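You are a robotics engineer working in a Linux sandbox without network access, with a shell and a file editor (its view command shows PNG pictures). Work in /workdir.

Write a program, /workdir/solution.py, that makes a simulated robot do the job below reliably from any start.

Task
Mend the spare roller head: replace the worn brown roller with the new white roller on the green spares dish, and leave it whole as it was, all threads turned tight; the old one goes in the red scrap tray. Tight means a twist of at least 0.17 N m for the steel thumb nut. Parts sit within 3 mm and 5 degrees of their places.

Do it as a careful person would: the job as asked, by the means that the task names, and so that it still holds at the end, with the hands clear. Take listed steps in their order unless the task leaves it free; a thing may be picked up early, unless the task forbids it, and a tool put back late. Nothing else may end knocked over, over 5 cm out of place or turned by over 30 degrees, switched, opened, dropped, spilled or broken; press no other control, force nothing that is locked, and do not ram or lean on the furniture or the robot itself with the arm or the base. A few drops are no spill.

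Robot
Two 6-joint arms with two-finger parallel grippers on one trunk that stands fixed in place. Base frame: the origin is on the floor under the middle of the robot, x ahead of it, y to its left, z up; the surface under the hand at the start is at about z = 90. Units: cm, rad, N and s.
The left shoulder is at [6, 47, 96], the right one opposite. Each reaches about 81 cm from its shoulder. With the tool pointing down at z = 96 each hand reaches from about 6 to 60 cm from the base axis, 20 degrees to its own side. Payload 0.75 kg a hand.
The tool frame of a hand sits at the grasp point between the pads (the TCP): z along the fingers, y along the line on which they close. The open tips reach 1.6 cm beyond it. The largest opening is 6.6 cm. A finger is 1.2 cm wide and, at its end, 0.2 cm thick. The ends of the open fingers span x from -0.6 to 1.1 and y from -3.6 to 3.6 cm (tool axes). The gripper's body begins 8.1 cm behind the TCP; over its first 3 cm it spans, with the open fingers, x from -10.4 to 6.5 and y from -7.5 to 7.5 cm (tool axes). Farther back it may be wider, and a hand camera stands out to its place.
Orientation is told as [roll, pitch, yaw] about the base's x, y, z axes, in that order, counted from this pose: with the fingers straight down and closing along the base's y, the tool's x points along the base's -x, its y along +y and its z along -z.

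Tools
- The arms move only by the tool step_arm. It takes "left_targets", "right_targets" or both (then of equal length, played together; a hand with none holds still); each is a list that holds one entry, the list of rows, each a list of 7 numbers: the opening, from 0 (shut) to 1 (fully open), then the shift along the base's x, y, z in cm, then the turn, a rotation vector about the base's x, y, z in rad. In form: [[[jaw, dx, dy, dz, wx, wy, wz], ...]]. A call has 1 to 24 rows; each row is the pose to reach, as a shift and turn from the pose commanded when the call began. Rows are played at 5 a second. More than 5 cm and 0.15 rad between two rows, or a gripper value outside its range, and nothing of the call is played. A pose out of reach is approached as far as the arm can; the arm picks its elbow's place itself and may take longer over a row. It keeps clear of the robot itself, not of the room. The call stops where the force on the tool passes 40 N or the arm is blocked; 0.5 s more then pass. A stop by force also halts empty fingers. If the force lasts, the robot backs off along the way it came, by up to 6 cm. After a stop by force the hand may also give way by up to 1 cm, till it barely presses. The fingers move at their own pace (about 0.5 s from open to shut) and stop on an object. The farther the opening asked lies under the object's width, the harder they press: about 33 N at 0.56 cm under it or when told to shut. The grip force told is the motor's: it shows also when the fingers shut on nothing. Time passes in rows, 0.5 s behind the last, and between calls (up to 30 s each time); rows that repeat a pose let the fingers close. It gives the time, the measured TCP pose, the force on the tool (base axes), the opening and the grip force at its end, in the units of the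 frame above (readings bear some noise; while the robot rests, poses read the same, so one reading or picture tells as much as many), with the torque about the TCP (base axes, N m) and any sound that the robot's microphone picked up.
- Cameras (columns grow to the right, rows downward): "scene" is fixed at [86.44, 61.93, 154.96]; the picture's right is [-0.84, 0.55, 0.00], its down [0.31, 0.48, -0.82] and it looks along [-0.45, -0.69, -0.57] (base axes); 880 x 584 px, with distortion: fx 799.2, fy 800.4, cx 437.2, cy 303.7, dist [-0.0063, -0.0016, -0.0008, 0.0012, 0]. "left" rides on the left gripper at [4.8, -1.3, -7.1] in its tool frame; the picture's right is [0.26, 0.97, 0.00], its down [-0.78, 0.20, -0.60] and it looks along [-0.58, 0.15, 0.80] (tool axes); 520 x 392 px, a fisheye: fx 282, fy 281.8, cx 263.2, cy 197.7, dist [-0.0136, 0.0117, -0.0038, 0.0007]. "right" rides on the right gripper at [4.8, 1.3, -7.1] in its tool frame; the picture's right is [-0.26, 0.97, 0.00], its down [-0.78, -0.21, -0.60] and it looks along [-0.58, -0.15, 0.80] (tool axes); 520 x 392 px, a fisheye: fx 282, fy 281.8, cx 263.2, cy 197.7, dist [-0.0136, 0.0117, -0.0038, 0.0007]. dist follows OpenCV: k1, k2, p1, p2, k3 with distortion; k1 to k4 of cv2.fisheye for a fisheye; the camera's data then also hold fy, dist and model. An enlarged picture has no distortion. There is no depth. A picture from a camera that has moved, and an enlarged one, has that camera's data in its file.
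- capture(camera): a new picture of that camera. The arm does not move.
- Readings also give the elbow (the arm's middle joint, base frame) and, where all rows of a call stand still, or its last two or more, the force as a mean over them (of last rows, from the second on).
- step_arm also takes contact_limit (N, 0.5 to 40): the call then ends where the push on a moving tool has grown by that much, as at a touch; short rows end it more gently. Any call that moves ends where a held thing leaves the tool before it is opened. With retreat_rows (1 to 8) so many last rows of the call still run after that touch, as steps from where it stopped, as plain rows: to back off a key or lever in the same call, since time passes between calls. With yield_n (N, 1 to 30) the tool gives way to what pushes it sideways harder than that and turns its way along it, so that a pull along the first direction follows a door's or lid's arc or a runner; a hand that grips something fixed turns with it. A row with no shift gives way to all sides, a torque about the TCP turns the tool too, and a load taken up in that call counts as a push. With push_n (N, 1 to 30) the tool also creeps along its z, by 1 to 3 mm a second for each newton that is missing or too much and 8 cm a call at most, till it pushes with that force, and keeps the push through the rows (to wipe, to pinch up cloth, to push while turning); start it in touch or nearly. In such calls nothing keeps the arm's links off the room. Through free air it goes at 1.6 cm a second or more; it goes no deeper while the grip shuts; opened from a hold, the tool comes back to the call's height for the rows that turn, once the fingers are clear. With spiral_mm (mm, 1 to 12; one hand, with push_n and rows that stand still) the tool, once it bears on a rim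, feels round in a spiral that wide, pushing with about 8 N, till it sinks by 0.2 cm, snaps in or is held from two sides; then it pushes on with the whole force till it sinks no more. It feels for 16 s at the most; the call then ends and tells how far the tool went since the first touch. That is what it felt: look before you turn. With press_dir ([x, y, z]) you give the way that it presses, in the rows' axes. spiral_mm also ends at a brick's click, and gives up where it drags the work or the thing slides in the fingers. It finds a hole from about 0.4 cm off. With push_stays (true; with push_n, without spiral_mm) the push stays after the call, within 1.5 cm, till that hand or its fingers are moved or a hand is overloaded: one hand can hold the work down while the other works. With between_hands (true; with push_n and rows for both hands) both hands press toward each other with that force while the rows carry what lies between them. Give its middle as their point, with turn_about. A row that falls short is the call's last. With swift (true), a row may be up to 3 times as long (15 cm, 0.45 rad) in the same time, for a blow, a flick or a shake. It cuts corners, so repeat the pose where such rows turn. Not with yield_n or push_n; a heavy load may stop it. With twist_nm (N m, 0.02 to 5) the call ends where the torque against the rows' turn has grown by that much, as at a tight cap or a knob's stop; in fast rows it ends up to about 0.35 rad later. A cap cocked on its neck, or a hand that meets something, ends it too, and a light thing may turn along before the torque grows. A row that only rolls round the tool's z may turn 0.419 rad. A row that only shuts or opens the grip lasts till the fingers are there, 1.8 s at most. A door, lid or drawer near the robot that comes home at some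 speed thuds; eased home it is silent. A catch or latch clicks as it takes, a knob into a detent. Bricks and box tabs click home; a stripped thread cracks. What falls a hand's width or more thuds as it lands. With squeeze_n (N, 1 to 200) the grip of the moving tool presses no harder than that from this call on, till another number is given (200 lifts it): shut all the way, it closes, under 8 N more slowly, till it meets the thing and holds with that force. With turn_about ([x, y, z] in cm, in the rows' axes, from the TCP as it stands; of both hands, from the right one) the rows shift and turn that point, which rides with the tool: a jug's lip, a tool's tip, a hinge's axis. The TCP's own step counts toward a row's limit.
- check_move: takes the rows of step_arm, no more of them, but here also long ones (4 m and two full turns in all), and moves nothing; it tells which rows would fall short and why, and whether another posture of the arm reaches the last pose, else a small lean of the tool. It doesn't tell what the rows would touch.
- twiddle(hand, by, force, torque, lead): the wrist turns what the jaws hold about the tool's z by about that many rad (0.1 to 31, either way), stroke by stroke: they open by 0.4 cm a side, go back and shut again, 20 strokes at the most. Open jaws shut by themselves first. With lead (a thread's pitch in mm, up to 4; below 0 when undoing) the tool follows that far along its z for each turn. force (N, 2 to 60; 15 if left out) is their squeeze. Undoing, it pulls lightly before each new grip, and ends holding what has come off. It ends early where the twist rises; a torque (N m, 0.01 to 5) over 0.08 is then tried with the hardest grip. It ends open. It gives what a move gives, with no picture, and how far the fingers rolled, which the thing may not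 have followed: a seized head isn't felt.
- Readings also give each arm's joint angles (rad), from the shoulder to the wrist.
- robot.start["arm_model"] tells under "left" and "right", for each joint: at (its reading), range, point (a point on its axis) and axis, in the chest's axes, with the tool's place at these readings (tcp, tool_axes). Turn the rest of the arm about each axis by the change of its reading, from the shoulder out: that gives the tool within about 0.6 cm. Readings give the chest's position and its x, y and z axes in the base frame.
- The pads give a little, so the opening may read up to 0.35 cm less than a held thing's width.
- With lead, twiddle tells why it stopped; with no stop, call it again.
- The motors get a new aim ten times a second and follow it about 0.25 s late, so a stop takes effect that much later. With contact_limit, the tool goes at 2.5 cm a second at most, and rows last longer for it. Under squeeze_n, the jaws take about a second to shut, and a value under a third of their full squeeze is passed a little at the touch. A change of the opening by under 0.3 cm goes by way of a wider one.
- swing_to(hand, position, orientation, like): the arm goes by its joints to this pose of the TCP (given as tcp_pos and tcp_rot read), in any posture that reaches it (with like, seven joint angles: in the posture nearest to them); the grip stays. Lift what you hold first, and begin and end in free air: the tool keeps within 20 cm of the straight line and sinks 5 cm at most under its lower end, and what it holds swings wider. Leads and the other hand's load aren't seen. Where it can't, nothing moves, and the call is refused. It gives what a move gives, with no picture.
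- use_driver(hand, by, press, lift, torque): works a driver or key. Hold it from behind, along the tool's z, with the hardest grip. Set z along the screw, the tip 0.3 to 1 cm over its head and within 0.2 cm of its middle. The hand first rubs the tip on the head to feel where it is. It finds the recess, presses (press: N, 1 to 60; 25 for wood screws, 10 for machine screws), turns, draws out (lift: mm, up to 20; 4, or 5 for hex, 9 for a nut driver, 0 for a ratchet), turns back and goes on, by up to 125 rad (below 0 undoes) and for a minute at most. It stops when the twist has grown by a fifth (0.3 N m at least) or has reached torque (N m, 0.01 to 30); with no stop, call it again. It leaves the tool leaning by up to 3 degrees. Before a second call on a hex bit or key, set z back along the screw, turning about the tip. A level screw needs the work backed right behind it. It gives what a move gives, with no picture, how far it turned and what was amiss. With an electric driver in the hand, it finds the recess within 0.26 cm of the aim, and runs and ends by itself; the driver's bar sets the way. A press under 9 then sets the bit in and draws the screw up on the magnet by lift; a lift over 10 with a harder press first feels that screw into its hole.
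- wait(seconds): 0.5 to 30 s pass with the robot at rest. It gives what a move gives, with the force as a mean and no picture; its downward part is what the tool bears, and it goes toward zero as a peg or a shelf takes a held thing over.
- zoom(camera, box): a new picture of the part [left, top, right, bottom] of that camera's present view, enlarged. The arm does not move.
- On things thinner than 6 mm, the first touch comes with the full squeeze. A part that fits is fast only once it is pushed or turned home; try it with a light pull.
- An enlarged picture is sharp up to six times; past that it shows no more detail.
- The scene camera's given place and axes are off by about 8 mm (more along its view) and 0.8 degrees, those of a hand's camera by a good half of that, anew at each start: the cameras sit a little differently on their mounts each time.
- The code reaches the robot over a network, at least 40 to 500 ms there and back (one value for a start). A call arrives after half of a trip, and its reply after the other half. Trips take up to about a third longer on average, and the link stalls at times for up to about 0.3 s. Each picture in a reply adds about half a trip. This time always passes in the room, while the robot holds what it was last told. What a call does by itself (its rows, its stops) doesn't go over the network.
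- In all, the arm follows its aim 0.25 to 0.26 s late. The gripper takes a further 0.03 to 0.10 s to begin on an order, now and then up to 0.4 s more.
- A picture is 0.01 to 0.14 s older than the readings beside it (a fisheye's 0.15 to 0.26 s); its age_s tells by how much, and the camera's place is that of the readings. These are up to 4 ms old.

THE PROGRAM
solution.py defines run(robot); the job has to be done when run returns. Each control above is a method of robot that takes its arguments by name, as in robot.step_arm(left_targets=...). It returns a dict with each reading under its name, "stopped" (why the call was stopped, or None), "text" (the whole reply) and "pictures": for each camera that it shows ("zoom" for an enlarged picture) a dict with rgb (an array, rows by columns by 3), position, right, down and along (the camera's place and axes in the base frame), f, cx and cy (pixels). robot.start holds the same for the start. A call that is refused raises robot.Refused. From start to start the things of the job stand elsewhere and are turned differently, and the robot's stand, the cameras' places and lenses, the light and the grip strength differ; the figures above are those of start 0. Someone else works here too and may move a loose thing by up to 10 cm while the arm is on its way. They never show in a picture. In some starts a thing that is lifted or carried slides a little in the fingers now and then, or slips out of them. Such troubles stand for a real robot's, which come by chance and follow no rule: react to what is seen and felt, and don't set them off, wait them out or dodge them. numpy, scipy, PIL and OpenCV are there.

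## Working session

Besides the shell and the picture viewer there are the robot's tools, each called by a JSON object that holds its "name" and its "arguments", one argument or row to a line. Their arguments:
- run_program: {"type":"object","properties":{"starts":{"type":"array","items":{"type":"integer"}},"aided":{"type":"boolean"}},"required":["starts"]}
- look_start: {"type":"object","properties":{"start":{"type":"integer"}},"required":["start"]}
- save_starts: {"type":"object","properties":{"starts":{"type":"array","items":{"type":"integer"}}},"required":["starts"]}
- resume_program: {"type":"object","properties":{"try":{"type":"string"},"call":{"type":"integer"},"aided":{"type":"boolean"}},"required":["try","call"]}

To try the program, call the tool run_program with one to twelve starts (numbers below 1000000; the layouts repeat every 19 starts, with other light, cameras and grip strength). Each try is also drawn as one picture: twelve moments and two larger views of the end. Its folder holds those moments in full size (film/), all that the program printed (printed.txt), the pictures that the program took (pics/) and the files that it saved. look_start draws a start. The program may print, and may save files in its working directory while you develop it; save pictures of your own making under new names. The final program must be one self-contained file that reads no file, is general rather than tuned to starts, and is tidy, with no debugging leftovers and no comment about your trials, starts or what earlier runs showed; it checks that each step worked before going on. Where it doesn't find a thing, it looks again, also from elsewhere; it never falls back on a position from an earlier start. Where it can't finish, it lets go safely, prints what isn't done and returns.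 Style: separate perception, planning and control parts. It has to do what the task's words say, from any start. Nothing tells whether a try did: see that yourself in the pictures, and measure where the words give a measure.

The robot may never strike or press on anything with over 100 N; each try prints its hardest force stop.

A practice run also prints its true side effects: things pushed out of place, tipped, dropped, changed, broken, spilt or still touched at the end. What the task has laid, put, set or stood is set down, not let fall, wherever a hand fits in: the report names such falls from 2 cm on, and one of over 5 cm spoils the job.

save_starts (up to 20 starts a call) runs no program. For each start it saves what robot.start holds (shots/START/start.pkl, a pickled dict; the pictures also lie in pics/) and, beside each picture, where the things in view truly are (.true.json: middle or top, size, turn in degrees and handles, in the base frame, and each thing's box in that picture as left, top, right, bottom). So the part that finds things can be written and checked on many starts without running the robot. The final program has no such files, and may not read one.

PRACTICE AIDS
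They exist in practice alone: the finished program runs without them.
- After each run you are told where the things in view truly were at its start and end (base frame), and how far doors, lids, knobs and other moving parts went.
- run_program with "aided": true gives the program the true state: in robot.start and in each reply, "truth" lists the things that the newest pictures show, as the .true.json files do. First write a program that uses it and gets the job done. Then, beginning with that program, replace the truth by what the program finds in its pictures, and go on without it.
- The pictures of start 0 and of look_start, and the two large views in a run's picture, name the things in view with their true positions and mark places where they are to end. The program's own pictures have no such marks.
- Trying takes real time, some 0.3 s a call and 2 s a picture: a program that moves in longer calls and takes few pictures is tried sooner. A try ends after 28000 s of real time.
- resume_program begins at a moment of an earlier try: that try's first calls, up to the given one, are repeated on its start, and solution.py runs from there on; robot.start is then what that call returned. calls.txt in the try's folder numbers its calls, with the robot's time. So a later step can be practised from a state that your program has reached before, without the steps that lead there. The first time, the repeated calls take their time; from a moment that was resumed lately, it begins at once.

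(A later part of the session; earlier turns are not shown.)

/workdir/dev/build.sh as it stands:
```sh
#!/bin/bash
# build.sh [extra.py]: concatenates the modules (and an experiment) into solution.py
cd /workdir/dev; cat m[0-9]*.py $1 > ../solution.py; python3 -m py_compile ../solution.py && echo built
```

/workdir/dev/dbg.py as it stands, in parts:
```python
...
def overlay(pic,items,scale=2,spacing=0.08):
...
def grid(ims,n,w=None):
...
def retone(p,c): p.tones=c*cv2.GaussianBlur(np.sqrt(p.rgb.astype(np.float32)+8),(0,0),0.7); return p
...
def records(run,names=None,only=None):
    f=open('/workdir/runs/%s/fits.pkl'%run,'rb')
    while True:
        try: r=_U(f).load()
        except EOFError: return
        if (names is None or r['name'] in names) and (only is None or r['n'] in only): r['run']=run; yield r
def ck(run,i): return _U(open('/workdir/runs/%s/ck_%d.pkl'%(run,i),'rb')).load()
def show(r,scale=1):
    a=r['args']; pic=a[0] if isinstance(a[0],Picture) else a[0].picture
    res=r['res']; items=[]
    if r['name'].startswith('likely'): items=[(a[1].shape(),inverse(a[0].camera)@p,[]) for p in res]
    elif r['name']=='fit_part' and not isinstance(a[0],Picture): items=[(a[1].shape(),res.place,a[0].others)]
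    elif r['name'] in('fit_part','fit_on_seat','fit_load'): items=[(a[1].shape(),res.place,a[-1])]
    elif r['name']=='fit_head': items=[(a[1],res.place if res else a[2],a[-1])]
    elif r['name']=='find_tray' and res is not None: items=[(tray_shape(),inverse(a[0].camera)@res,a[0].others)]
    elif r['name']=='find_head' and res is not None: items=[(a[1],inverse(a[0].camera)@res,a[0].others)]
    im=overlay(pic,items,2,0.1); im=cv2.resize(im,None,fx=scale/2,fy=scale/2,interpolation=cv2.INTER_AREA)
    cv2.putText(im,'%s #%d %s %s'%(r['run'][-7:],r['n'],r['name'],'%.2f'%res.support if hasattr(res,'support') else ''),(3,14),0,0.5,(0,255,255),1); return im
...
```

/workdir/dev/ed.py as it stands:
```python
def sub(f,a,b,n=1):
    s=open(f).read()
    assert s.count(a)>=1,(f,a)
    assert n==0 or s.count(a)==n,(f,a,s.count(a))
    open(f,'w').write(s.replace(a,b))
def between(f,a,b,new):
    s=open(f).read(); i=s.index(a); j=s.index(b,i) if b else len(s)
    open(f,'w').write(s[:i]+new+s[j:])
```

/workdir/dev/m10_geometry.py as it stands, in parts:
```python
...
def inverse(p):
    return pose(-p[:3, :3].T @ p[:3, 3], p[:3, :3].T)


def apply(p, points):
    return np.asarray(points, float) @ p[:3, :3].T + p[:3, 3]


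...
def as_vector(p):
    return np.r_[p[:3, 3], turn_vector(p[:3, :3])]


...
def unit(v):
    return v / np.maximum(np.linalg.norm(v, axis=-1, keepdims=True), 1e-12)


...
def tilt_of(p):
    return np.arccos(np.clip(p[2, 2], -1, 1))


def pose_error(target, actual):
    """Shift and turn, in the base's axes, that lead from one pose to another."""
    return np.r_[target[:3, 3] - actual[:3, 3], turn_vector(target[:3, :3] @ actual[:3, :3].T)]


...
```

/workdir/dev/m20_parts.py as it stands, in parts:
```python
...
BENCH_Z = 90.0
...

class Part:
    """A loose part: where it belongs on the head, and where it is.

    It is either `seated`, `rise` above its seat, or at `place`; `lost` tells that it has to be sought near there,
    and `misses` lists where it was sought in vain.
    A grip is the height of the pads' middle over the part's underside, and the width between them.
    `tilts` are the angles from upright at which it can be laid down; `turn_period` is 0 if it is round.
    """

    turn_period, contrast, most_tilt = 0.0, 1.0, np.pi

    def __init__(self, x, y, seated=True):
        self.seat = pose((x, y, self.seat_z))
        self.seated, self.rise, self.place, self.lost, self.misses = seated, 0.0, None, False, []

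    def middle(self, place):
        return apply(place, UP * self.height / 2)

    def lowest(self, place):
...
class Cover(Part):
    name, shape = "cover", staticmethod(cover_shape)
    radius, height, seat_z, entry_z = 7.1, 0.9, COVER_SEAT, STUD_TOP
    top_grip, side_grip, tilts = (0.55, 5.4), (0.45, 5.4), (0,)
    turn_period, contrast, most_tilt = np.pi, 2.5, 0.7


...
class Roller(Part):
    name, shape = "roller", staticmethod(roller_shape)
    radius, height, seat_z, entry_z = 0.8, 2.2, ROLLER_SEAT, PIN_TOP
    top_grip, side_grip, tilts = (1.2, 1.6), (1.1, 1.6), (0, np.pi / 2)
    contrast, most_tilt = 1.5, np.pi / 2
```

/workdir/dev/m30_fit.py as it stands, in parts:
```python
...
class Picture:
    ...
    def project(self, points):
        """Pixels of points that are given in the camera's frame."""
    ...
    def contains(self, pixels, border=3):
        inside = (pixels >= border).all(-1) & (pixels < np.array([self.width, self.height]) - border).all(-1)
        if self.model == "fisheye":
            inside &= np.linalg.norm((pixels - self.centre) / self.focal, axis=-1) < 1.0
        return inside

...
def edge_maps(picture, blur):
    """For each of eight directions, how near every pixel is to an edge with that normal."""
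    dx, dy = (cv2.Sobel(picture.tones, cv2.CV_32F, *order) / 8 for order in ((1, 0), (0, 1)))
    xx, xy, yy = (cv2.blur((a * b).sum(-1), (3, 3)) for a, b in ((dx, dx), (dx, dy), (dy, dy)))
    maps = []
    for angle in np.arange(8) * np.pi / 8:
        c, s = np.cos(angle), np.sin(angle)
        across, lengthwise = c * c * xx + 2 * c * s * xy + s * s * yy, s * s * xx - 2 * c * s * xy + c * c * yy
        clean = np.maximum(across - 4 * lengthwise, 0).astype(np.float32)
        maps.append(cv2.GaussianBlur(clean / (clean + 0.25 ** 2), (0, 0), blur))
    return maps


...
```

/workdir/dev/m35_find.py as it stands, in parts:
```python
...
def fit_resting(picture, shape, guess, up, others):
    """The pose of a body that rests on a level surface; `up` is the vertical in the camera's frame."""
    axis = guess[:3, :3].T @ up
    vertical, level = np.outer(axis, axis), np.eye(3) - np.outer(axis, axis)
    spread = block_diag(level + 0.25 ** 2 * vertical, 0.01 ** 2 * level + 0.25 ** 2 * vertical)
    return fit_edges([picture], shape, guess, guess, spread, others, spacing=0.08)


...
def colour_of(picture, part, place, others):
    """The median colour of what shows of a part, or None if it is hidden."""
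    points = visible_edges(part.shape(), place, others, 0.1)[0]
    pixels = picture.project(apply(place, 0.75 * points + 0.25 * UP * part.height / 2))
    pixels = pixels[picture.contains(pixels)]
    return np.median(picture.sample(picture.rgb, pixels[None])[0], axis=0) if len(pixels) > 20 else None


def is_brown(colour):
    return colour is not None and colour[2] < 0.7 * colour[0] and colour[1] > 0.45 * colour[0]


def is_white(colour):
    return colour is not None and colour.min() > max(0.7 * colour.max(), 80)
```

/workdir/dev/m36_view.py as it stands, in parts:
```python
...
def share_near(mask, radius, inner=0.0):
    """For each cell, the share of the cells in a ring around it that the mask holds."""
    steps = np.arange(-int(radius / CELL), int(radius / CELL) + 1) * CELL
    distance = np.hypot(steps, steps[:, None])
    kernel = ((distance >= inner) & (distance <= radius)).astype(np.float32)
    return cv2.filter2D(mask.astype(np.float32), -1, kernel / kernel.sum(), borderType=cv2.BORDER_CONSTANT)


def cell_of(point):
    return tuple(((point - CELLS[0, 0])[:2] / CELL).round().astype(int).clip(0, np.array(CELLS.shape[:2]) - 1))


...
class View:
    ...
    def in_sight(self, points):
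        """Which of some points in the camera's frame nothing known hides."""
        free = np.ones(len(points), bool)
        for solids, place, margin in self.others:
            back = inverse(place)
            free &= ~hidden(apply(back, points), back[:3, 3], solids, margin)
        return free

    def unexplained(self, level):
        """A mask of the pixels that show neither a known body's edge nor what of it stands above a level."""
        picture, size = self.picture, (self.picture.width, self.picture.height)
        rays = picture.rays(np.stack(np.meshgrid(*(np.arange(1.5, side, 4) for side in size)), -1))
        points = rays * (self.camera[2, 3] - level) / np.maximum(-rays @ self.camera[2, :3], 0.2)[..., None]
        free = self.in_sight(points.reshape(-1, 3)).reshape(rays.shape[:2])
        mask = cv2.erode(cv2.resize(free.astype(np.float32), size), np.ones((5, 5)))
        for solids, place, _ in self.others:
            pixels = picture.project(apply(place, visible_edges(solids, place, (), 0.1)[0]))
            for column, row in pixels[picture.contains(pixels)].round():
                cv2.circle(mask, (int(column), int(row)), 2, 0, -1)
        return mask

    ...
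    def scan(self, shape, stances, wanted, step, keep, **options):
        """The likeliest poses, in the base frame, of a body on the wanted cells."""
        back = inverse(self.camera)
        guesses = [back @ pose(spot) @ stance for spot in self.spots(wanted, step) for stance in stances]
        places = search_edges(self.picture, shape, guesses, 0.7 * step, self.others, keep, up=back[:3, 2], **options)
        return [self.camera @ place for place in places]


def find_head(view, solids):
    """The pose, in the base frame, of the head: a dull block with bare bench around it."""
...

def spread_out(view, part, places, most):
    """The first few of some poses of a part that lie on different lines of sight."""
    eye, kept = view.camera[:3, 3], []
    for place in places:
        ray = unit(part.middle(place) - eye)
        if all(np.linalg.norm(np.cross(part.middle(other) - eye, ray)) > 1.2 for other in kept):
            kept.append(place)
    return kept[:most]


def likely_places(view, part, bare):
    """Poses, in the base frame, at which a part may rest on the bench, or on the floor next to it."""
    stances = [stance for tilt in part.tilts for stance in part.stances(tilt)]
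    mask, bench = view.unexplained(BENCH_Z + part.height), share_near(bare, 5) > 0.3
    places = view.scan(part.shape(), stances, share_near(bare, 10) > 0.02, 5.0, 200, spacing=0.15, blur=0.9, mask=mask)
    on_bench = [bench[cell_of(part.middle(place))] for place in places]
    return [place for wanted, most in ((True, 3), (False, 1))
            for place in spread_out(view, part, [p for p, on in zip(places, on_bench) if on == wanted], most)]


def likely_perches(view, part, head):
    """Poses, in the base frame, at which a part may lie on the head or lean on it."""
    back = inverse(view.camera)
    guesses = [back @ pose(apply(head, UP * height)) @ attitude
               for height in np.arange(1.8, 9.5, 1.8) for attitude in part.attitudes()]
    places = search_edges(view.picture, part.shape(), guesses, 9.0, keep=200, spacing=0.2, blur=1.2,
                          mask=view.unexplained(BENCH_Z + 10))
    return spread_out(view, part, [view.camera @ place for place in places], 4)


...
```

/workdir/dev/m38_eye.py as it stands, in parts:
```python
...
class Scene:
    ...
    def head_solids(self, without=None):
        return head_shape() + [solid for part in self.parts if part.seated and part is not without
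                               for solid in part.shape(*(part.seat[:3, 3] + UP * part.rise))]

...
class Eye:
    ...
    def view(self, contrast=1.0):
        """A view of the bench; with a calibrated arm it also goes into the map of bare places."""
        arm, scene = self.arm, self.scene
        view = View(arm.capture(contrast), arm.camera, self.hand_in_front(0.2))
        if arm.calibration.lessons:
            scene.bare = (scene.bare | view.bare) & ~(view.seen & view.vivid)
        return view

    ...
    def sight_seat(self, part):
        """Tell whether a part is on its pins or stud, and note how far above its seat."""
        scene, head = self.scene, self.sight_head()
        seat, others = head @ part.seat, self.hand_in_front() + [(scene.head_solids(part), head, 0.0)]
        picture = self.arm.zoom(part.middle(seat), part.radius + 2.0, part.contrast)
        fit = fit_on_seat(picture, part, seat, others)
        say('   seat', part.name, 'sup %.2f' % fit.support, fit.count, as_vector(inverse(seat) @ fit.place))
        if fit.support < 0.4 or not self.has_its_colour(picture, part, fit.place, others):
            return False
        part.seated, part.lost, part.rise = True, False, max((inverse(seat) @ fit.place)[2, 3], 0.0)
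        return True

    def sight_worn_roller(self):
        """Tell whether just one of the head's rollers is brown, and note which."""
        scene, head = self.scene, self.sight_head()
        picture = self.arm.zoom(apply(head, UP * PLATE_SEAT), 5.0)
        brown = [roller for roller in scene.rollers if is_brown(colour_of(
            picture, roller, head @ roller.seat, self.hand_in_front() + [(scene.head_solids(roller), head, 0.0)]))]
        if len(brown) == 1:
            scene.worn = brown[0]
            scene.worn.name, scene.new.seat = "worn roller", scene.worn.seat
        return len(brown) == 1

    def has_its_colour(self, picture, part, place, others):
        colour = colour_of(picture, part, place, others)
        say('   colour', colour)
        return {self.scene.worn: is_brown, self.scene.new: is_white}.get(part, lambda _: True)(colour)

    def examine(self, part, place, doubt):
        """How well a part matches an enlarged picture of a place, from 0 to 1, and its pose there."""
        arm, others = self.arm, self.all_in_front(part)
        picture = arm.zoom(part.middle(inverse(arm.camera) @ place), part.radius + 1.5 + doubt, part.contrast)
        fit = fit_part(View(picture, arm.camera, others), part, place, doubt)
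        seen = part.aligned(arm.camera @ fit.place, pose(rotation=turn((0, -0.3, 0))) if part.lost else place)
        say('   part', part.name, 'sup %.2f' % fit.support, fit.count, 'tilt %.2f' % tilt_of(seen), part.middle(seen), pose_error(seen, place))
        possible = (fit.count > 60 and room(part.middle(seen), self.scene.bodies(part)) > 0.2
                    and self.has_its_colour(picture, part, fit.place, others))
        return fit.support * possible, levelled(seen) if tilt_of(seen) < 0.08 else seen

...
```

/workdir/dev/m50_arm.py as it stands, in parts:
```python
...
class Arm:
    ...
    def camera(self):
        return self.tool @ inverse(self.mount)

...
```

View /workdir/v/a.png

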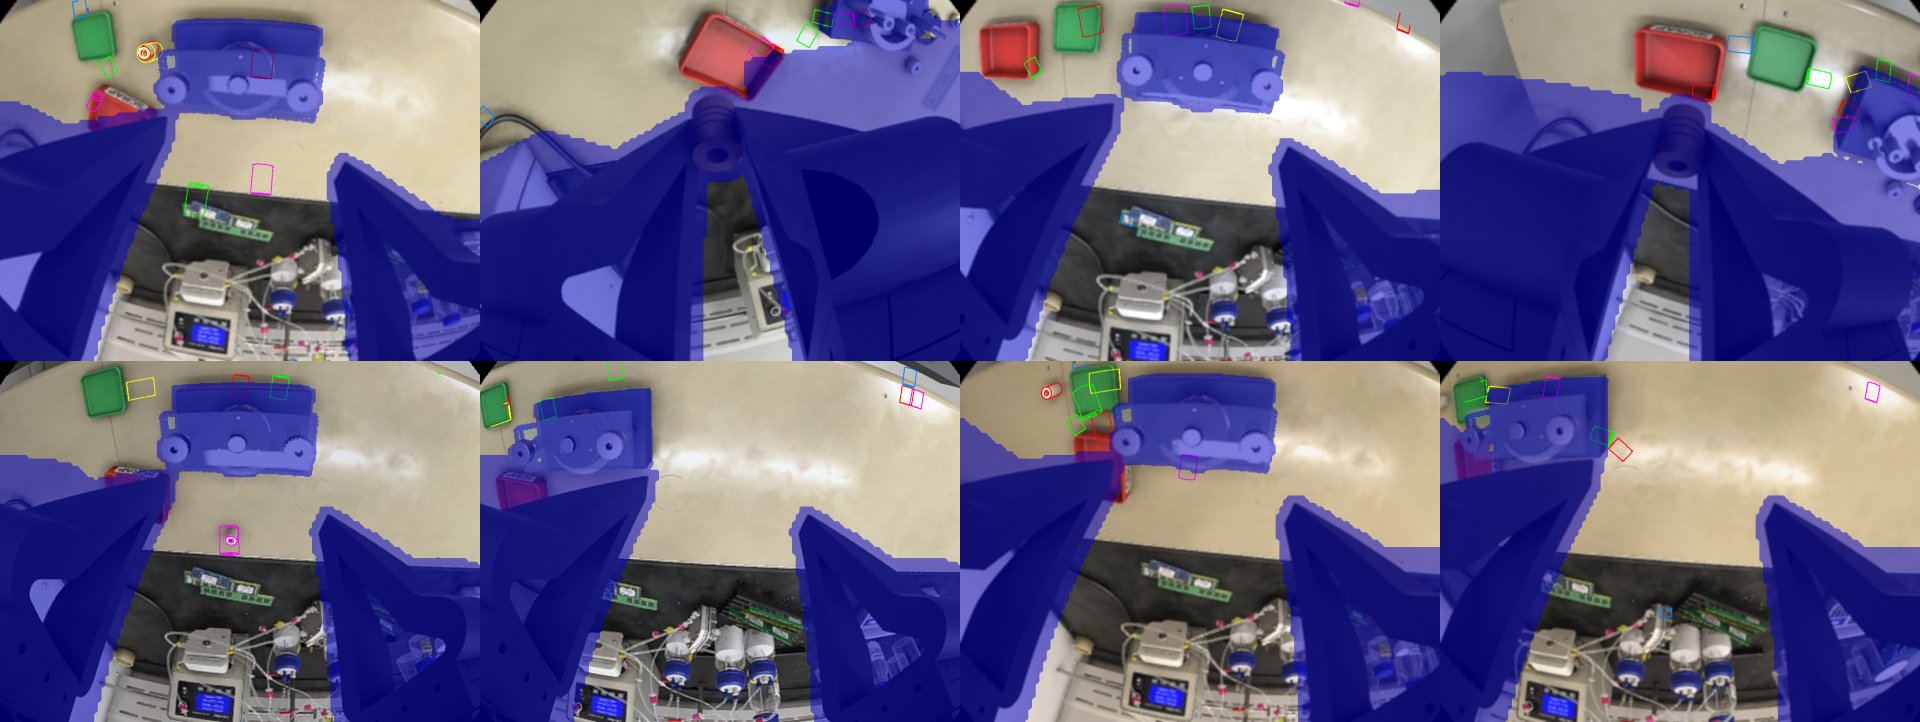

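```bash
cd /workdir/dev; cat > /tmp/a.py <<'E'
exec(open('dbg.py').read())
run='026_start10'
job=ck(run,1); sc=job.scene
r=list(records(run,['find_tray']))[0]
v=r['args'][0]; part=Roller(0,0); back=inverse(v.camera)
retone(v.picture,1.5)
v.others=v.others+[(sc.head_solids(),back@sc.head,0.1)]
stances = [stance for tilt in part.tilts for stance in part.stances(tilt)]
places = v.scan(part.shape(), stances, share_near(sc.bare, 10) > 0.02, 5.0, 200, spacing=0.15, blur=0.9, mask=v.unexplained(92.2))
import time
for p in places[:25]:
    t=time.time()
    f=fit_resting(v.picture,part.shape(),back@p,back[:3,2],v.others)
    print(part.middle(p),'%.1f'%tilt_of(p),'%.2f %d'%(f.support,f.count),'%.2f'%(time.time()-t))
px=v.picture.project(apply(back,np.array([48.5,3.3,91.1]))).astype(int)
c=v.picture.rgb[px[1]-30:px[1]+30,px[0]-30:px[0]+30,::-1]
m=np.max(edge_maps(v.picture,0.9),0)
cv2.imwrite('/workdir/v/a.png',np.hstack([cv2.resize(c,(392,392)),cv2.cvtColor((m*255).astype(np.uint8),8)]))
E
python3 /tmp/a.py
```

```text
[ 19.008 -25.903  90.79 ] 1.6 0.00 0 0.02
[ 19.008 -25.903  90.79 ] 1.6 0.00 0 0.02
[ 19.189 -23.112  90.79 ] 1.6 0.00 0 0.02
[ 19.189 -23.112  90.79 ] 1.6 0.00 0 0.02
[23.01  30.063 90.79 ] 1.6 0.00 0 0.02
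[23.01  30.063 90.79 ] 1.6 0.00 0 0.02
[22.988 28.83  90.79 ] 1.6 0.00 0 0.02
[22.988 28.83  90.79 ] 1.6 0.00 0 0.02
[ 18.863 -30.907  90.79 ] 1.6 0.00 0 0.02
[ 18.863 -30.907  90.79 ] 1.6 0.00 0 0.02
[ 22.076 -11.418  90.79 ] 1.6 0.75 105 0.03
[ 22.076 -11.418  90.79 ] 1.6 0.76 105 0.03
[22.86  26.851 90.79 ] 1.6 0.76 21 0.03
[22.86  26.851 90.79 ] 1.6 0.76 20 0.03
[21.86  26.315 90.79 ] 1.6 0.00 0 0.02
[21.86  26.315 90.79 ] 1.6 0.00 0 0.02
[47.581  1.306 91.1  ] 0.0 0.78 177 0.04
[ 19.124 -20.263  90.79 ] 1.6 0.77 33 0.03
[ 19.124 -20.263  90.79 ] 1.6 0.76 37 0.03
[ 24.183 -10.786  90.79 ] 1.6 0.27 179 0.04
[ 24.183 -10.786  90.79 ] 1.6 0.27 179 0.04
[ 24.263 -14.084  90.79 ] 1.6 0.47 194 0.04
[ 24.263 -14.084  90.79 ] 1.6 0.40 182 0.04
[27.471  0.537 90.79 ] 1.6 0.67 114 0.03
[27.471  0.537 90.79 ] 1.6 0.67 114 0.03
```

View /workdir/v/a.png

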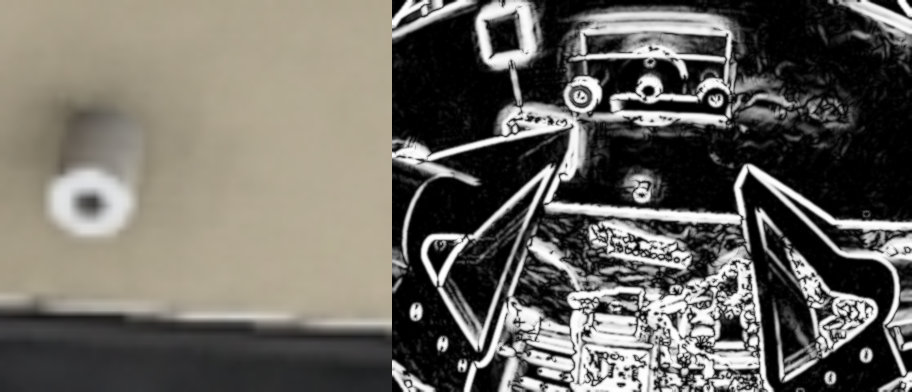

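```bash
cd /workdir/dev; cat > /tmp/e.py <<'E'
exec(open('ed.py').read())
sub('m30_fit.py','''        maps.append(cv2.GaussianBlur(clean / (clean + 0.25 ** 2), (0, 0), blur))''',
'''        maps.append(cv2.GaussianBlur(clean / (cv2.dilate(clean, np.ones((3, 3))) + 0.25 ** 2), (0, 0), blur))''')
f='m36_view.py'
between(f,'        rays = picture.rays(np.stack','        mask = cv2.erode','''        grid = np.stack(np.meshgrid(*(np.arange(1.5, side, 4) for side in size)), -1)
        rays = picture.rays(grid)
        fall = np.maximum(-rays @ self.camera[2, :3], 0.1)
        free = self.in_sight((rays * (self.camera[2, 3] - level) / fall[..., None]).reshape(-1, 3)).reshape(fall.shape)
        free &= picture.contains(grid, 0) & (fall > 0.55)
''')
between(f,'def spread_out','def likely_perches','''def spread_out(view, part, places, most):
    """The first few of some poses of a part that lie on different lines of sight."""
    eye, kept = view.camera[:3, 3], []
    for place in places:
        ray = unit(part.middle(place) - eye)
        if len(kept) < most and all(np.linalg.norm(np.cross(part.middle(other) - eye, ray)) > 1.2 for other in kept):
            kept.append(place)
    return kept


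def likely_places(view, part, bare):
    """Poses, in the base frame, at which a part may rest on the bench, or on the floor next to it."""
    back, shape, mask = inverse(view.camera), part.shape(), view.unexplained(BENCH_Z + part.height)
    stances = [stance for tilt in part.tilts for stance in part.stances(tilt)]
    found = view.scan(shape, stances, share_near(bare, 10) > 0.02, 5.0, 200, spacing=0.15, blur=0.9, mask=mask)
    bench, places = share_near(bare, 5) > 0.3, []
    for on_bench, most in ((True, 3), (False, 1)):
        rough = [place for place in found if bench[cell_of(part.middle(place))] == on_bench]
        fits = [fit_resting(view.picture, shape, back @ place, back[:3, 2], view.others)
                for place in spread_out(view, part, rough, 5 * most)]
        fits = [fit for fit in fits if fit.support > 0.4 and part.may_be(colour_of(view.picture, part, fit.place, view.others))]
        places += spread_out(view, part, [view.camera @ fit.place for fit in sorted(fits, key=lambda fit: -fit.merit)], most)
    return places


''')
f='m35_find.py'
between(f,'\n\ndef is_brown',None,'')
f='m20_parts.py'
sub(f,'class Part:','''def is_brown(colour):
    return colour is not None and colour[2] < 0.7 * colour[0] and colour[1] > 0.45 * colour[0]


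def is_white(colour):
    return colour is not None and colour.min() > max(0.7 * colour.max(), 80)


def is_grey(colour):
    return colour is not None and colour.min() + 10 > 0.6 * colour.max()


class Part:''')
sub(f,'''    `tilts` are the angles from upright at which it can be laid down; `turn_period` is 0 if it is round.
''','''    `tilts` are the angles from upright at which it can be laid down; past `most_tilt` it is not met or looks the same.
    `turn_period` is 0 if it is round; `may_be` tells whether it may have a colour.
''')
sub(f,"    turn_period, contrast, most_tilt = 0.0, 1.0, np.pi\n","    turn_period, contrast, most_tilt, may_be = 0.0, 1.0, np.pi, staticmethod(is_grey)\n")
sub(f,"turn_period, contrast, most_tilt = np.pi, 2.5, 0.7","turn_period, contrast, most_tilt, may_be = np.pi, 2.5, 0.7, staticmethod(lambda colour: True)")
sub(f,"    contrast, most_tilt = 1.5, np.pi / 2","    contrast, most_tilt, may_be = 1.5, np.pi / 2, staticmethod(is_white)")
f='m38_eye.py'
between(f,'    def has_its_colour','    def examine','')
sub(f,"not self.has_its_colour(picture, part, fit.place, others)","not part.may_be(colour_of(picture, part, fit.place, others))")
sub(f,"and self.has_its_colour(picture, part, fit.place, others))","and part.may_be(colour_of(picture, part, fit.place, others)))")
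sub(f,"""scene.worn.name, scene.new.seat = "worn roller", scene.worn.seat""","""scene.worn.name, scene.worn.may_be, scene.new.seat = "worn roller", is_brown, scene.worn.seat""")
sub(f,"part.middle(seen), pose_error(seen, place))","part.middle(seen), pose_error(seen, place), colour_of(picture, part, fit.place, others))")
sub(f,"as_vector(inverse(seat) @ fit.place))","as_vector(inverse(seat) @ fit.place), colour_of(picture, part, fit.place, others))")
E
python3 /tmp/e.py
cat > /tmp/a.py <<'E'
exec(open('dbg.py').read())
import time
ims=[]
for run in ['026_start3','026_start18','026_start10','026_start7']:
    job=ck(run,1); sc=job.scene
    for r in list(records(run,['find_tray']))[:2]:
        v=r['args'][0]; part=Roller(0,0); back=inverse(v.camera)
        retone(v.picture,1.5)
        v.others=v.others+[(sc.head_solids(),back@sc.head,0.1)]
        t=time.time(); pl=likely_places(v,part,sc.bare); t1=time.time()
        pp=likely_perches(v,part,sc.head); t2=time.time()
        print(run,'%.1f %.1f'%(t1-t,t2-t1),[p[:2,3] for p in pl],[t['centre'] for t in r['truth'][1] if 'roller' in t['name'] and t['centre'][2]<92])
        im=overlay(v.picture,[(part.shape(),back@p,[]) for p in pl+pp]); ims.append(im)
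cv2.imwrite('/workdir/v/a.png',grid(ims,4,480))
# regression of head search and colours
for run in ['026_start3','026_start18','026_start10','026_start7','026_start0','026_start12']:
    for r in records(run,['find_head']):
        x=find_head(*r['args']); print(run, None if x is None else x[:3,3], None if r['res'] is None else r['res'][:3,3])
    bad=[(r['n'],r['args'][1].name,c) for r in records(run,['fit_on_seat','fit_load']) for c in [colour_of(r['args'][0],r['args'][1],r['res'].place,r['args'][-1])] if not isinstance(r['args'][1],(Roller,Cover)) and (c is None or c.min()+10<0.75*c.max())]
    print(bad)
E
python3 /tmp/a.py
```

```text
026_start3 7.4 1.1 [array([41.492, -0.804]), array([49.258, -2.357]), array([37.192, 10.912])] [[41.4, -0.9, 91.1]]
026_start3 3.2 0.6 [array([45.781, -3.423])] [[41.4, -0.9, 91.1]]
026_start18 5.1 0.8 [array([37.504, 25.219]), array([31.695, 43.039]), array([31.476, 38.48 ]), array([39.178, 16.889])] [[35.5, 20.4, 91.1]]
026_start18 3.4 0.7 [array([45.135,  0.509]), array([45.14 ,  2.718]), array([39.356, -0.128])] [[35.5, 20.4, 91.1]]
026_start10 5.6 0.8 [array([47.573,  1.249]), array([48.743,  0.967]), array([26.366,  0.535]), array([26.621,  4.297])] [[48.5, 3.3, 91.1]]
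026_start10 4.9 0.6 [array([26.263,  7.248]), array([35.587, 10.881]), array([24.132,  1.159]), array([58.248,  3.159])] [[48.5, 3.3, 91.1]]
026_start7 3.8 0.7 [array([ 31.771, -13.66 ]), array([ 31.966, -16.864])] [[33.4, -13.2, 91.1]]
026_start7 4.1 0.7 [array([39.415,  9.203]), array([35.98 , -7.904])] [[33.4, -13.2, 91.1]]
026_start3 [43.174 11.667 90.683] [43.174 11.667 90.683]
[]
026_start18 [43.4   20.508 90.61 ] [43.4   20.508 90.61 ]
[]
026_start10 [35.729  5.842 88.665] [35.731  5.842 88.668]
[]
026_start7 [37.814  4.227 90.678] [37.814  4.227 90.678]
[]
026_start0 [38.732 14.651 90.166] [38.731 14.65  90.165]
[]
026_start12 [42.675 18.579 90.481] [42.675 18.579 90.481]
[]
```

View /workdir/v/a.png

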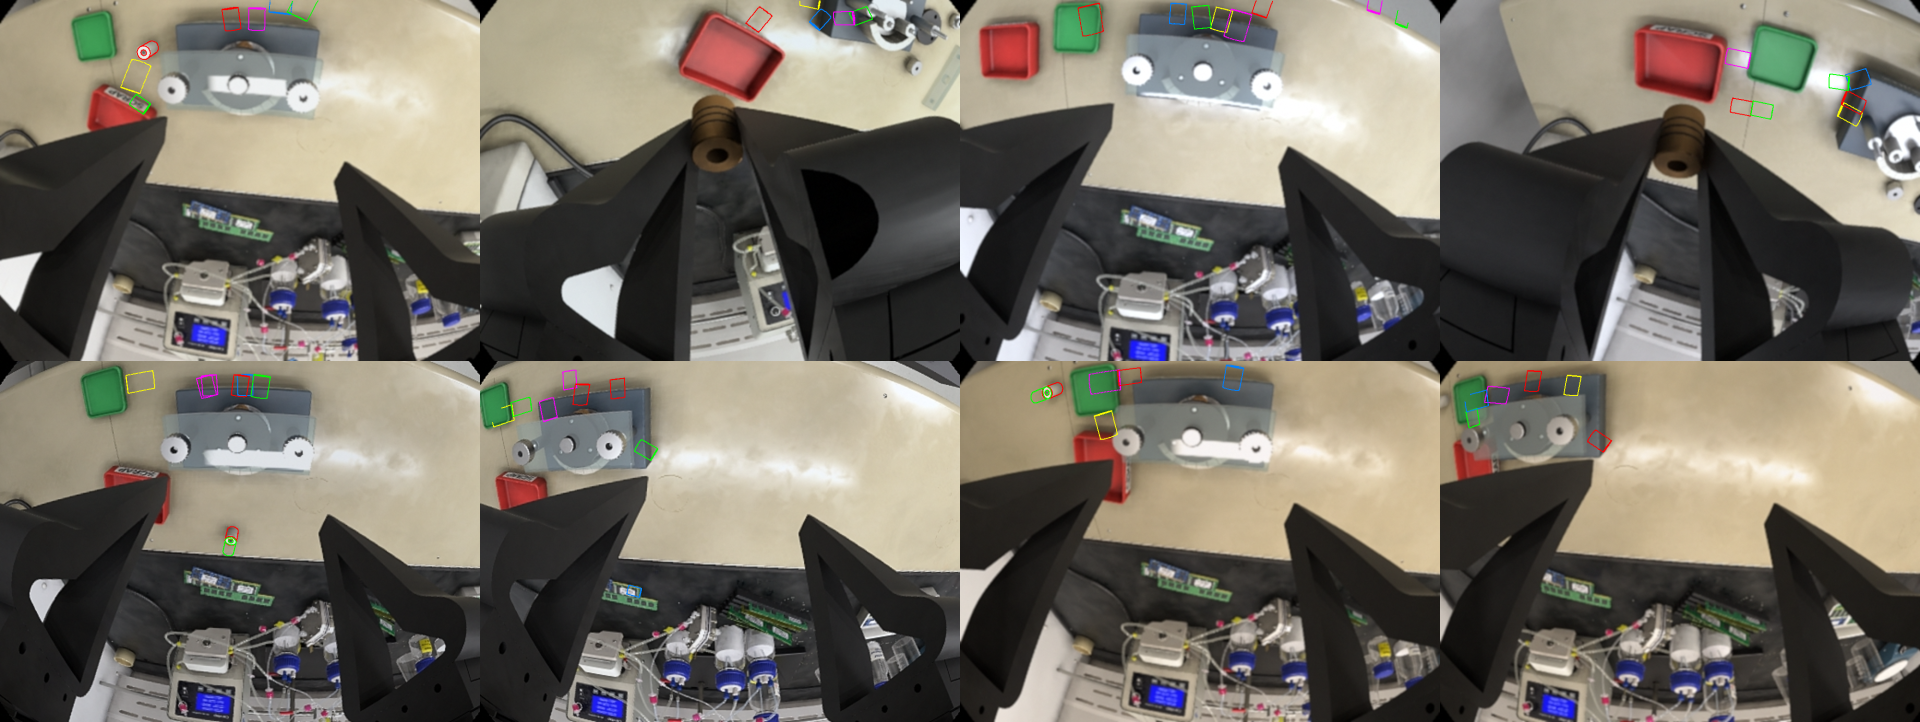

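```bash
cd /workdir/dev
./build.sh "x_common.py x_drop.py"
```

```text
built
```

{"name": "run_program", "arguments": {
  "starts": [2,8,11,14,10,18],
  "aided": true
}}

```text
start 2: the program ran to its end; ended at 853 s after 426 calls; force stops 0; side effects: none; picture: runs/027_start2/film.png
truly, at the start (base frame, cm): white roller middle [36.3, 2.5, 91.1], turned -154.0 degrees; white roller middle [34.1, 16.8, 94.7], turned -90.0 degrees; black rotor plate middle [33.0, 15.0, 96.8], turned -90.0 degrees; clear head cover middle [33.0, 15.0, 97.0], turned -90.0 degrees; steel thumb nut middle [33.0, 20.2, 98.2], turned -90.0 degrees; steel thumb nut middle [33.0, 9.8, 98.2], turned -90.0 degrees; worn brown roller middle [30.9, 15.0, 94.7], turned -90.0 degrees; red scrap tray top [42.6, -8.2, 90.4], turned -70.0 degrees; green spares dish middle [29.5, 2.5, 90.4], turned -90.0 degrees; spare roller head middle [33.0, 15.0, 94.2], turned -90.0 degrees; red scrap tray middle [42.6, -8.2, 91.2], turned -70.0 degrees; pump plug middle [45.7, -32.7, 107.0], turned -90.0 degrees; memory module middle [63.8, 39.0, 93.3], turned -116.0 degrees; flow cell middle [66.8, 27.2, 94.3], turned -112.0 degrees; memory module middle [62.9, 42.1, 91.9], turned -116.0 degrees; memory module middle [63.5, 40.9, 91.9], turned -116.0 degrees
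truly, at the end (base frame, cm): white roller middle [31.0, 15.0, 94.7], turned 98.0 degrees; white roller middle [34.1, 16.8, 94.7], turned -90.0 degrees; black rotor plate middle [33.0, 14.9, 96.8], turned -90.0 degrees; clear head cover middle [33.1, 14.9, 97.0], turned -90.0 degrees; steel thumb nut middle [33.0, 20.2, 98.2], turned -69.0 degrees; steel thumb nut middle [33.0, 9.8, 98.2], turned -72.0 degrees; worn brown roller middle [42.6, -8.7, 91.5], turned -159.0 degrees; red scrap tray top [42.6, -8.2, 90.4], turned -70.0 degrees; pump plug middle [45.7, -32.7, 107.0], turned -90.0 degrees; spare roller head middle [33.0, 15.0, 94.2], turned -90.0 degrees; red scrap tray middle [42.6, -8.2, 91.2], turned -70.0 degrees; green spares dish middle [29.5, 2.5, 90.4], turned -90.0 degrees; memory module middle [63.8, 39.0, 93.3], turned -116.0 degrees; memory module middle [62.9, 42.1, 91.9], turned -116.0 degrees

start 8: the program ran to its end; ended at 646 s after 259 calls; force stops 2, the hardest at 54 N; side effects: ph nut2 on the floor; picture: runs/027_start8/film.png
truly, at the start (base frame, cm): white roller middle [56.2, 19.2, 91.1], turned -111.0 degrees; white roller middle [44.1, 8.2, 94.7], turned -90.0 degrees; white roller middle [44.1, 11.8, 94.7], turned -90.0 degrees; black rotor plate middle [43.0, 10.0, 96.8], turned -90.0 degrees; clear head cover middle [43.0, 10.0, 97.0], turned -90.0 degrees; steel thumb nut middle [43.0, 15.2, 98.2], turned -90.0 degrees; steel thumb nut middle [43.0, 4.8, 98.2], turned -90.0 degrees; red scrap tray top [42.8, -13.9, 90.4], turned -55.0 degrees; spare roller head middle [43.0, 10.0, 94.2], turned -90.0 degrees; green spares dish middle [44.0, -2.1, 90.4], turned -90.0 degrees; red scrap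 tray middle [42.8, -13.9, 91.2], turned -55.0 degrees; pump plug middle [55.7, -37.7, 107.0], turned -90.0 degrees
truly, at the end (base frame, cm): white roller middle [56.2, 19.2, 91.1], turned -111.0 degrees; white roller middle [44.0, 8.2, 94.7], turned -90.0 degrees; white roller middle [44.1, 11.8, 94.7], turned -90.0 degrees; black rotor plate middle [43.0, 10.0, 96.8], turned -90.0 degrees; clear head cover middle [43.0, 10.0, 97.0], turned -90.0 degrees; steel thumb nut middle [43.3, 24.4, 90.8], turned -48.0 degrees; worn brown roller middle [40.9, 10.0, 94.7], turned -90.0 degrees; red scrap tray top [42.8, -13.9, 90.4], turned -55.0 degrees; pump plug middle [55.7, -37.7, 107.0], turned -90.0 degrees; red scrap tray middle [42.8, -13.9, 91.2], turned -55.0 degrees; spare roller head middle [43.0, 10.0, 94.2], turned -90.0 degrees; green spares dish middle [44.0, -2.1, 90.4], turned -90.0 degrees
gave up 2 the right arm was stopped in row 7 (right hand): the force on the tool passed its limit at 45 N (the readings are from after the stop); the commanded pose is now the measured one

start 11: the program ran to its end; ended at 412 s after 170 calls; force stops 0; side effects: none; picture: runs/027_start11/film.png
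truly, at the start (base frame, cm): white roller middle [59.6, 25.3, 91.1], turned -25.0 degrees; white roller middle [49.1, 13.2, 94.7], turned -90.0 degrees; white roller middle [49.1, 16.8, 94.7], turned -90.0 degrees; black rotor plate middle [48.0, 15.0, 96.8], turned -90.0 degrees; clear head cover middle [48.0, 15.0, 97.0], turned -90.0 degrees; steel thumb nut middle [48.0, 20.2, 98.2], turned -90.0 degrees; steel thumb nut middle [48.0, 9.8, 98.2], turned -90.0 degrees; worn brown roller middle [45.9, 15.0, 94.7], turned -90.0 degrees; red scrap tray top [52.5, -10.4, 90.4], turned -64.0 degrees; spare roller head middle [48.0, 15.0, 94.2], turned -90.0 degrees; red scrap tray middle [52.5, -10.4, 91.2], turned -64.0 degrees; green spares dish middle [53.1, 1.5, 90.4], turned -111.0 degrees; pump plug middle [60.7, -32.7, 107.0], turned -90.0 degrees
truly, at the end (base frame, cm): white roller middle [59.9, 25.7, 91.1], turned -22.0 degrees; white roller middle [49.0, 13.2, 94.7], turned -91.0 degrees; white roller middle [49.0, 16.8, 94.7], turned -91.0 degrees; black rotor plate middle [47.9, 15.0, 96.8], turned -91.0 degrees; clear head cover middle [47.9, 15.0, 97.0], turned -91.0 degrees; steel thumb nut middle [46.5, 29.3, 90.8], turned -49.0 degrees; steel thumb nut middle [53.8, 30.0, 90.8], turned -41.0 degrees; worn brown roller middle [45.8, 15.0, 94.7], turned -91.0 degrees; red scrap tray top [52.5, -10.4, 90.4], turned -64.0 degrees; pump plug middle [60.7, -32.7, 107.0], turned -90.0 degrees; spare roller head middle [47.9, 15.0, 94.2], turned -91.0 degrees; red scrap tray middle [52.5, -10.4, 91.2], turned -64.0 degrees
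gave up 3 the left arm does not get to its aim

start 14: the program ran to its end; ended at 1639 s after 318 calls; force stops 3, the hardest at 50 N; side effects: none; picture: runs/027_start14/film.png
truly, at the start (base frame, cm): white roller middle [39.1, 1.8, 91.1], turned -67.0 degrees; black rotor plate middle [43.0, 15.0, 96.8], turned -90.0 degrees; clear head cover middle [43.0, 15.0, 97.0], turned -90.0 degrees; steel thumb nut middle [43.0, 20.2, 98.2], turned -90.0 degrees; steel thumb nut middle [43.0, 9.8, 98.2], turned -90.0 degrees; worn brown roller middle [40.9, 15.0, 94.7], turned -90.0 degrees; red scrap tray top [40.6, -10.5, 90.4], turned -95.0 degrees; red scrap tray middle [40.6, -10.5, 91.2], turned -95.0 degrees; spare roller head middle [43.0, 15.0, 94.2], turned -90.0 degrees; green spares dish middle [47.3, 0.1, 90.4], turned -85.0 degrees; pump plug middle [55.7, -32.7, 107.0], turned -90.0 degrees
truly, at the end (base frame, cm): white roller middle [39.1, 1.8, 91.1], turned -67.0 degrees; white roller middle [44.0, 13.2, 94.7], turned -90.0 degrees; black rotor plate middle [42.9, 15.0, 96.8], turned -90.0 degrees; clear head cover middle [44.9, 28.5, 91.7], turned -38.0 degrees; steel thumb nut middle [45.9, 29.8, 90.8], turned -12.0 degrees; steel thumb nut middle [51.9, 23.6, 90.8], turned -19.0 degrees; worn brown roller middle [40.8, 15.0, 94.7], turned -90.0 degrees; red scrap tray top [40.6, -10.5, 90.4], turned -95.0 degrees; pump plug middle [55.7, -32.7, 107.0], turned -90.0 degrees; spare roller head middle [42.9, 15.0, 94.2], turned -90.0 degrees; red scrap tray middle [40.6, -10.5, 91.2], turned -95.0 degrees
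gave up 3 the right arm was stopped in row 8 (right hand): the force on the tool passed its limit at 40 N (the readings are from after the stop); the commanded pose is now the measured one

start 10: the program ran to its end; ended at 908 s after 498 calls; force stops 0; side effects: none; picture: runs/027_start10/film.png
truly, at the start (base frame, cm): white roller middle [48.5, 3.3, 91.1], turned 56.0 degrees; white roller middle [34.1, 3.2, 94.7], turned -90.0 degrees; white roller middle [34.1, 6.8, 94.7], turned -90.0 degrees; black rotor plate middle [33.0, 5.0, 96.8], turned -90.0 degrees; clear head cover middle [33.0, 5.0, 97.0], turned -90.0 degrees; steel thumb nut middle [33.0, 10.2, 98.2], turned -90.0 degrees; steel thumb nut middle [33.0, -0.2, 98.2], turned -90.0 degrees; worn brown roller middle [30.9, 5.0, 94.7], turned -90.0 degrees; red scrap tray top [42.1, -9.5, 90.4], turned -101.0 degrees; green spares dish middle [27.7, -12.0, 90.4], turned -89.0 degrees; spare roller head middle [33.0, 5.0, 94.2], turned -90.0 degrees; red scrap tray middle [42.1, -9.5, 91.2], turned -101.0 degrees; pump plug middle [45.7, -42.7, 107.0], turned -90.0 degrees; laptop memory module middle [58.6, -0.7, 90.5], turned 72.0 degrees; memory module middle [60.1, 1.0, 90.2], turned -99.0 degrees; memory module middle [63.3, 3.7, 90.1], turned -99.0 degrees
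truly, at the end (base frame, cm): white roller middle [30.9, 5.0, 94.7], turned 90.0 degrees; white roller middle [34.1, 3.2, 94.7], turned -90.0 degrees; white roller middle [34.1, 6.8, 94.7], turned -90.0 degrees; black rotor plate middle [33.0, 5.0, 96.8], turned -91.0 degrees; clear head cover middle [32.9, 5.0, 97.0], turned -90.0 degrees; steel thumb nut middle [33.0, 10.2, 98.2], turned -80.0 degrees; steel thumb nut middle [33.0, -0.2, 98.2], turned -64.0 degrees; worn brown roller middle [41.9, -9.5, 91.5], turned -118.0 degrees; red scrap tray top [42.1, -9.5, 90.4], turned -101.0 degrees; pump plug middle [45.7, -42.7, 107.0], turned -90.0 degrees; green spares dish middle [27.7, -12.0, 90.4], turned -89.0 degrees; spare roller head middle [33.0, 5.0, 94.2], turned -90.0 degrees; red scrap tray middle [42.1, -9.5, 91.2], turned -101.0 degrees; memory module middle [62.9, 32.2, 91.9], turned -116.0 degrees; memory module middle [63.8, 29.1, 93.3], turned -116.0 degrees; memory module middle [63.5, 31.0, 91.9], turned -116.0 degrees

start 18: the program ran to its end; ended at 1931 s after 414 calls; force stops 3, the hardest at 50 N; side effects: none; picture: runs/027_start18/film.png
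truly, at the start (base frame, cm): white roller middle [35.5, 20.4, 91.1], turned 62.0 degrees; white roller middle [44.1, 18.2, 94.7], turned -90.0 degrees; white roller middle [44.1, 21.8, 94.7], turned -90.0 degrees; black rotor plate middle [43.0, 20.0, 96.8], turned -90.0 degrees; clear head cover middle [43.0, 20.0, 97.0], turned -90.0 degrees; steel thumb nut middle [43.0, 25.2, 98.2], turned -90.0 degrees; steel thumb nut middle [43.0, 14.8, 98.2], turned -90.0 degrees; red scrap tray top [41.9, -4.8, 90.4], turned -96.0 degrees; spare roller head middle [43.0, 20.0, 94.2], turned -90.0 degrees; pump plug middle [55.7, -27.7, 107.0], turned -90.0 degrees; green spares dish middle [40.1, 5.2, 90.4], turned -94.0 degrees
truly, at the end (base frame, cm): white roller middle [40.9, 20.0, 94.7], turned 56.0 degrees; white roller middle [44.1, 18.2, 94.7], turned -90.0 degrees; white roller middle [44.1, 21.8, 94.7], turned -90.0 degrees; black rotor plate middle [43.1, 20.0, 96.8], turned -90.0 degrees; clear head cover middle [49.8, 25.5, 92.0], turned -82.0 degrees; steel thumb nut middle [43.4, 34.6, 90.8], turned -23.0 degrees; steel thumb nut middle [53.5, 25.5, 90.8], turned -3.0 degrees; worn brown roller middle [41.8, -4.9, 91.5], turned -76.0 degrees; red scrap tray top [41.9, -4.9, 90.4], turned -96.0 degrees; green spares dish middle [40.1, 5.2, 90.4], turned -94.0 degrees; red scrap tray middle [41.9, -4.9, 91.2], turned -96.0 degrees; spare roller head middle [43.0, 20.0, 94.2], turned -90.0 degrees; pump plug middle [55.7, -27.7, 107.0], turned -90.0 degrees; laptop memory module middle [68.6, 14.3, 90.5], turned 72.0 degrees; memory module middle [70.1, 16.0, 90.2], turned -99.0 degrees
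crash
```

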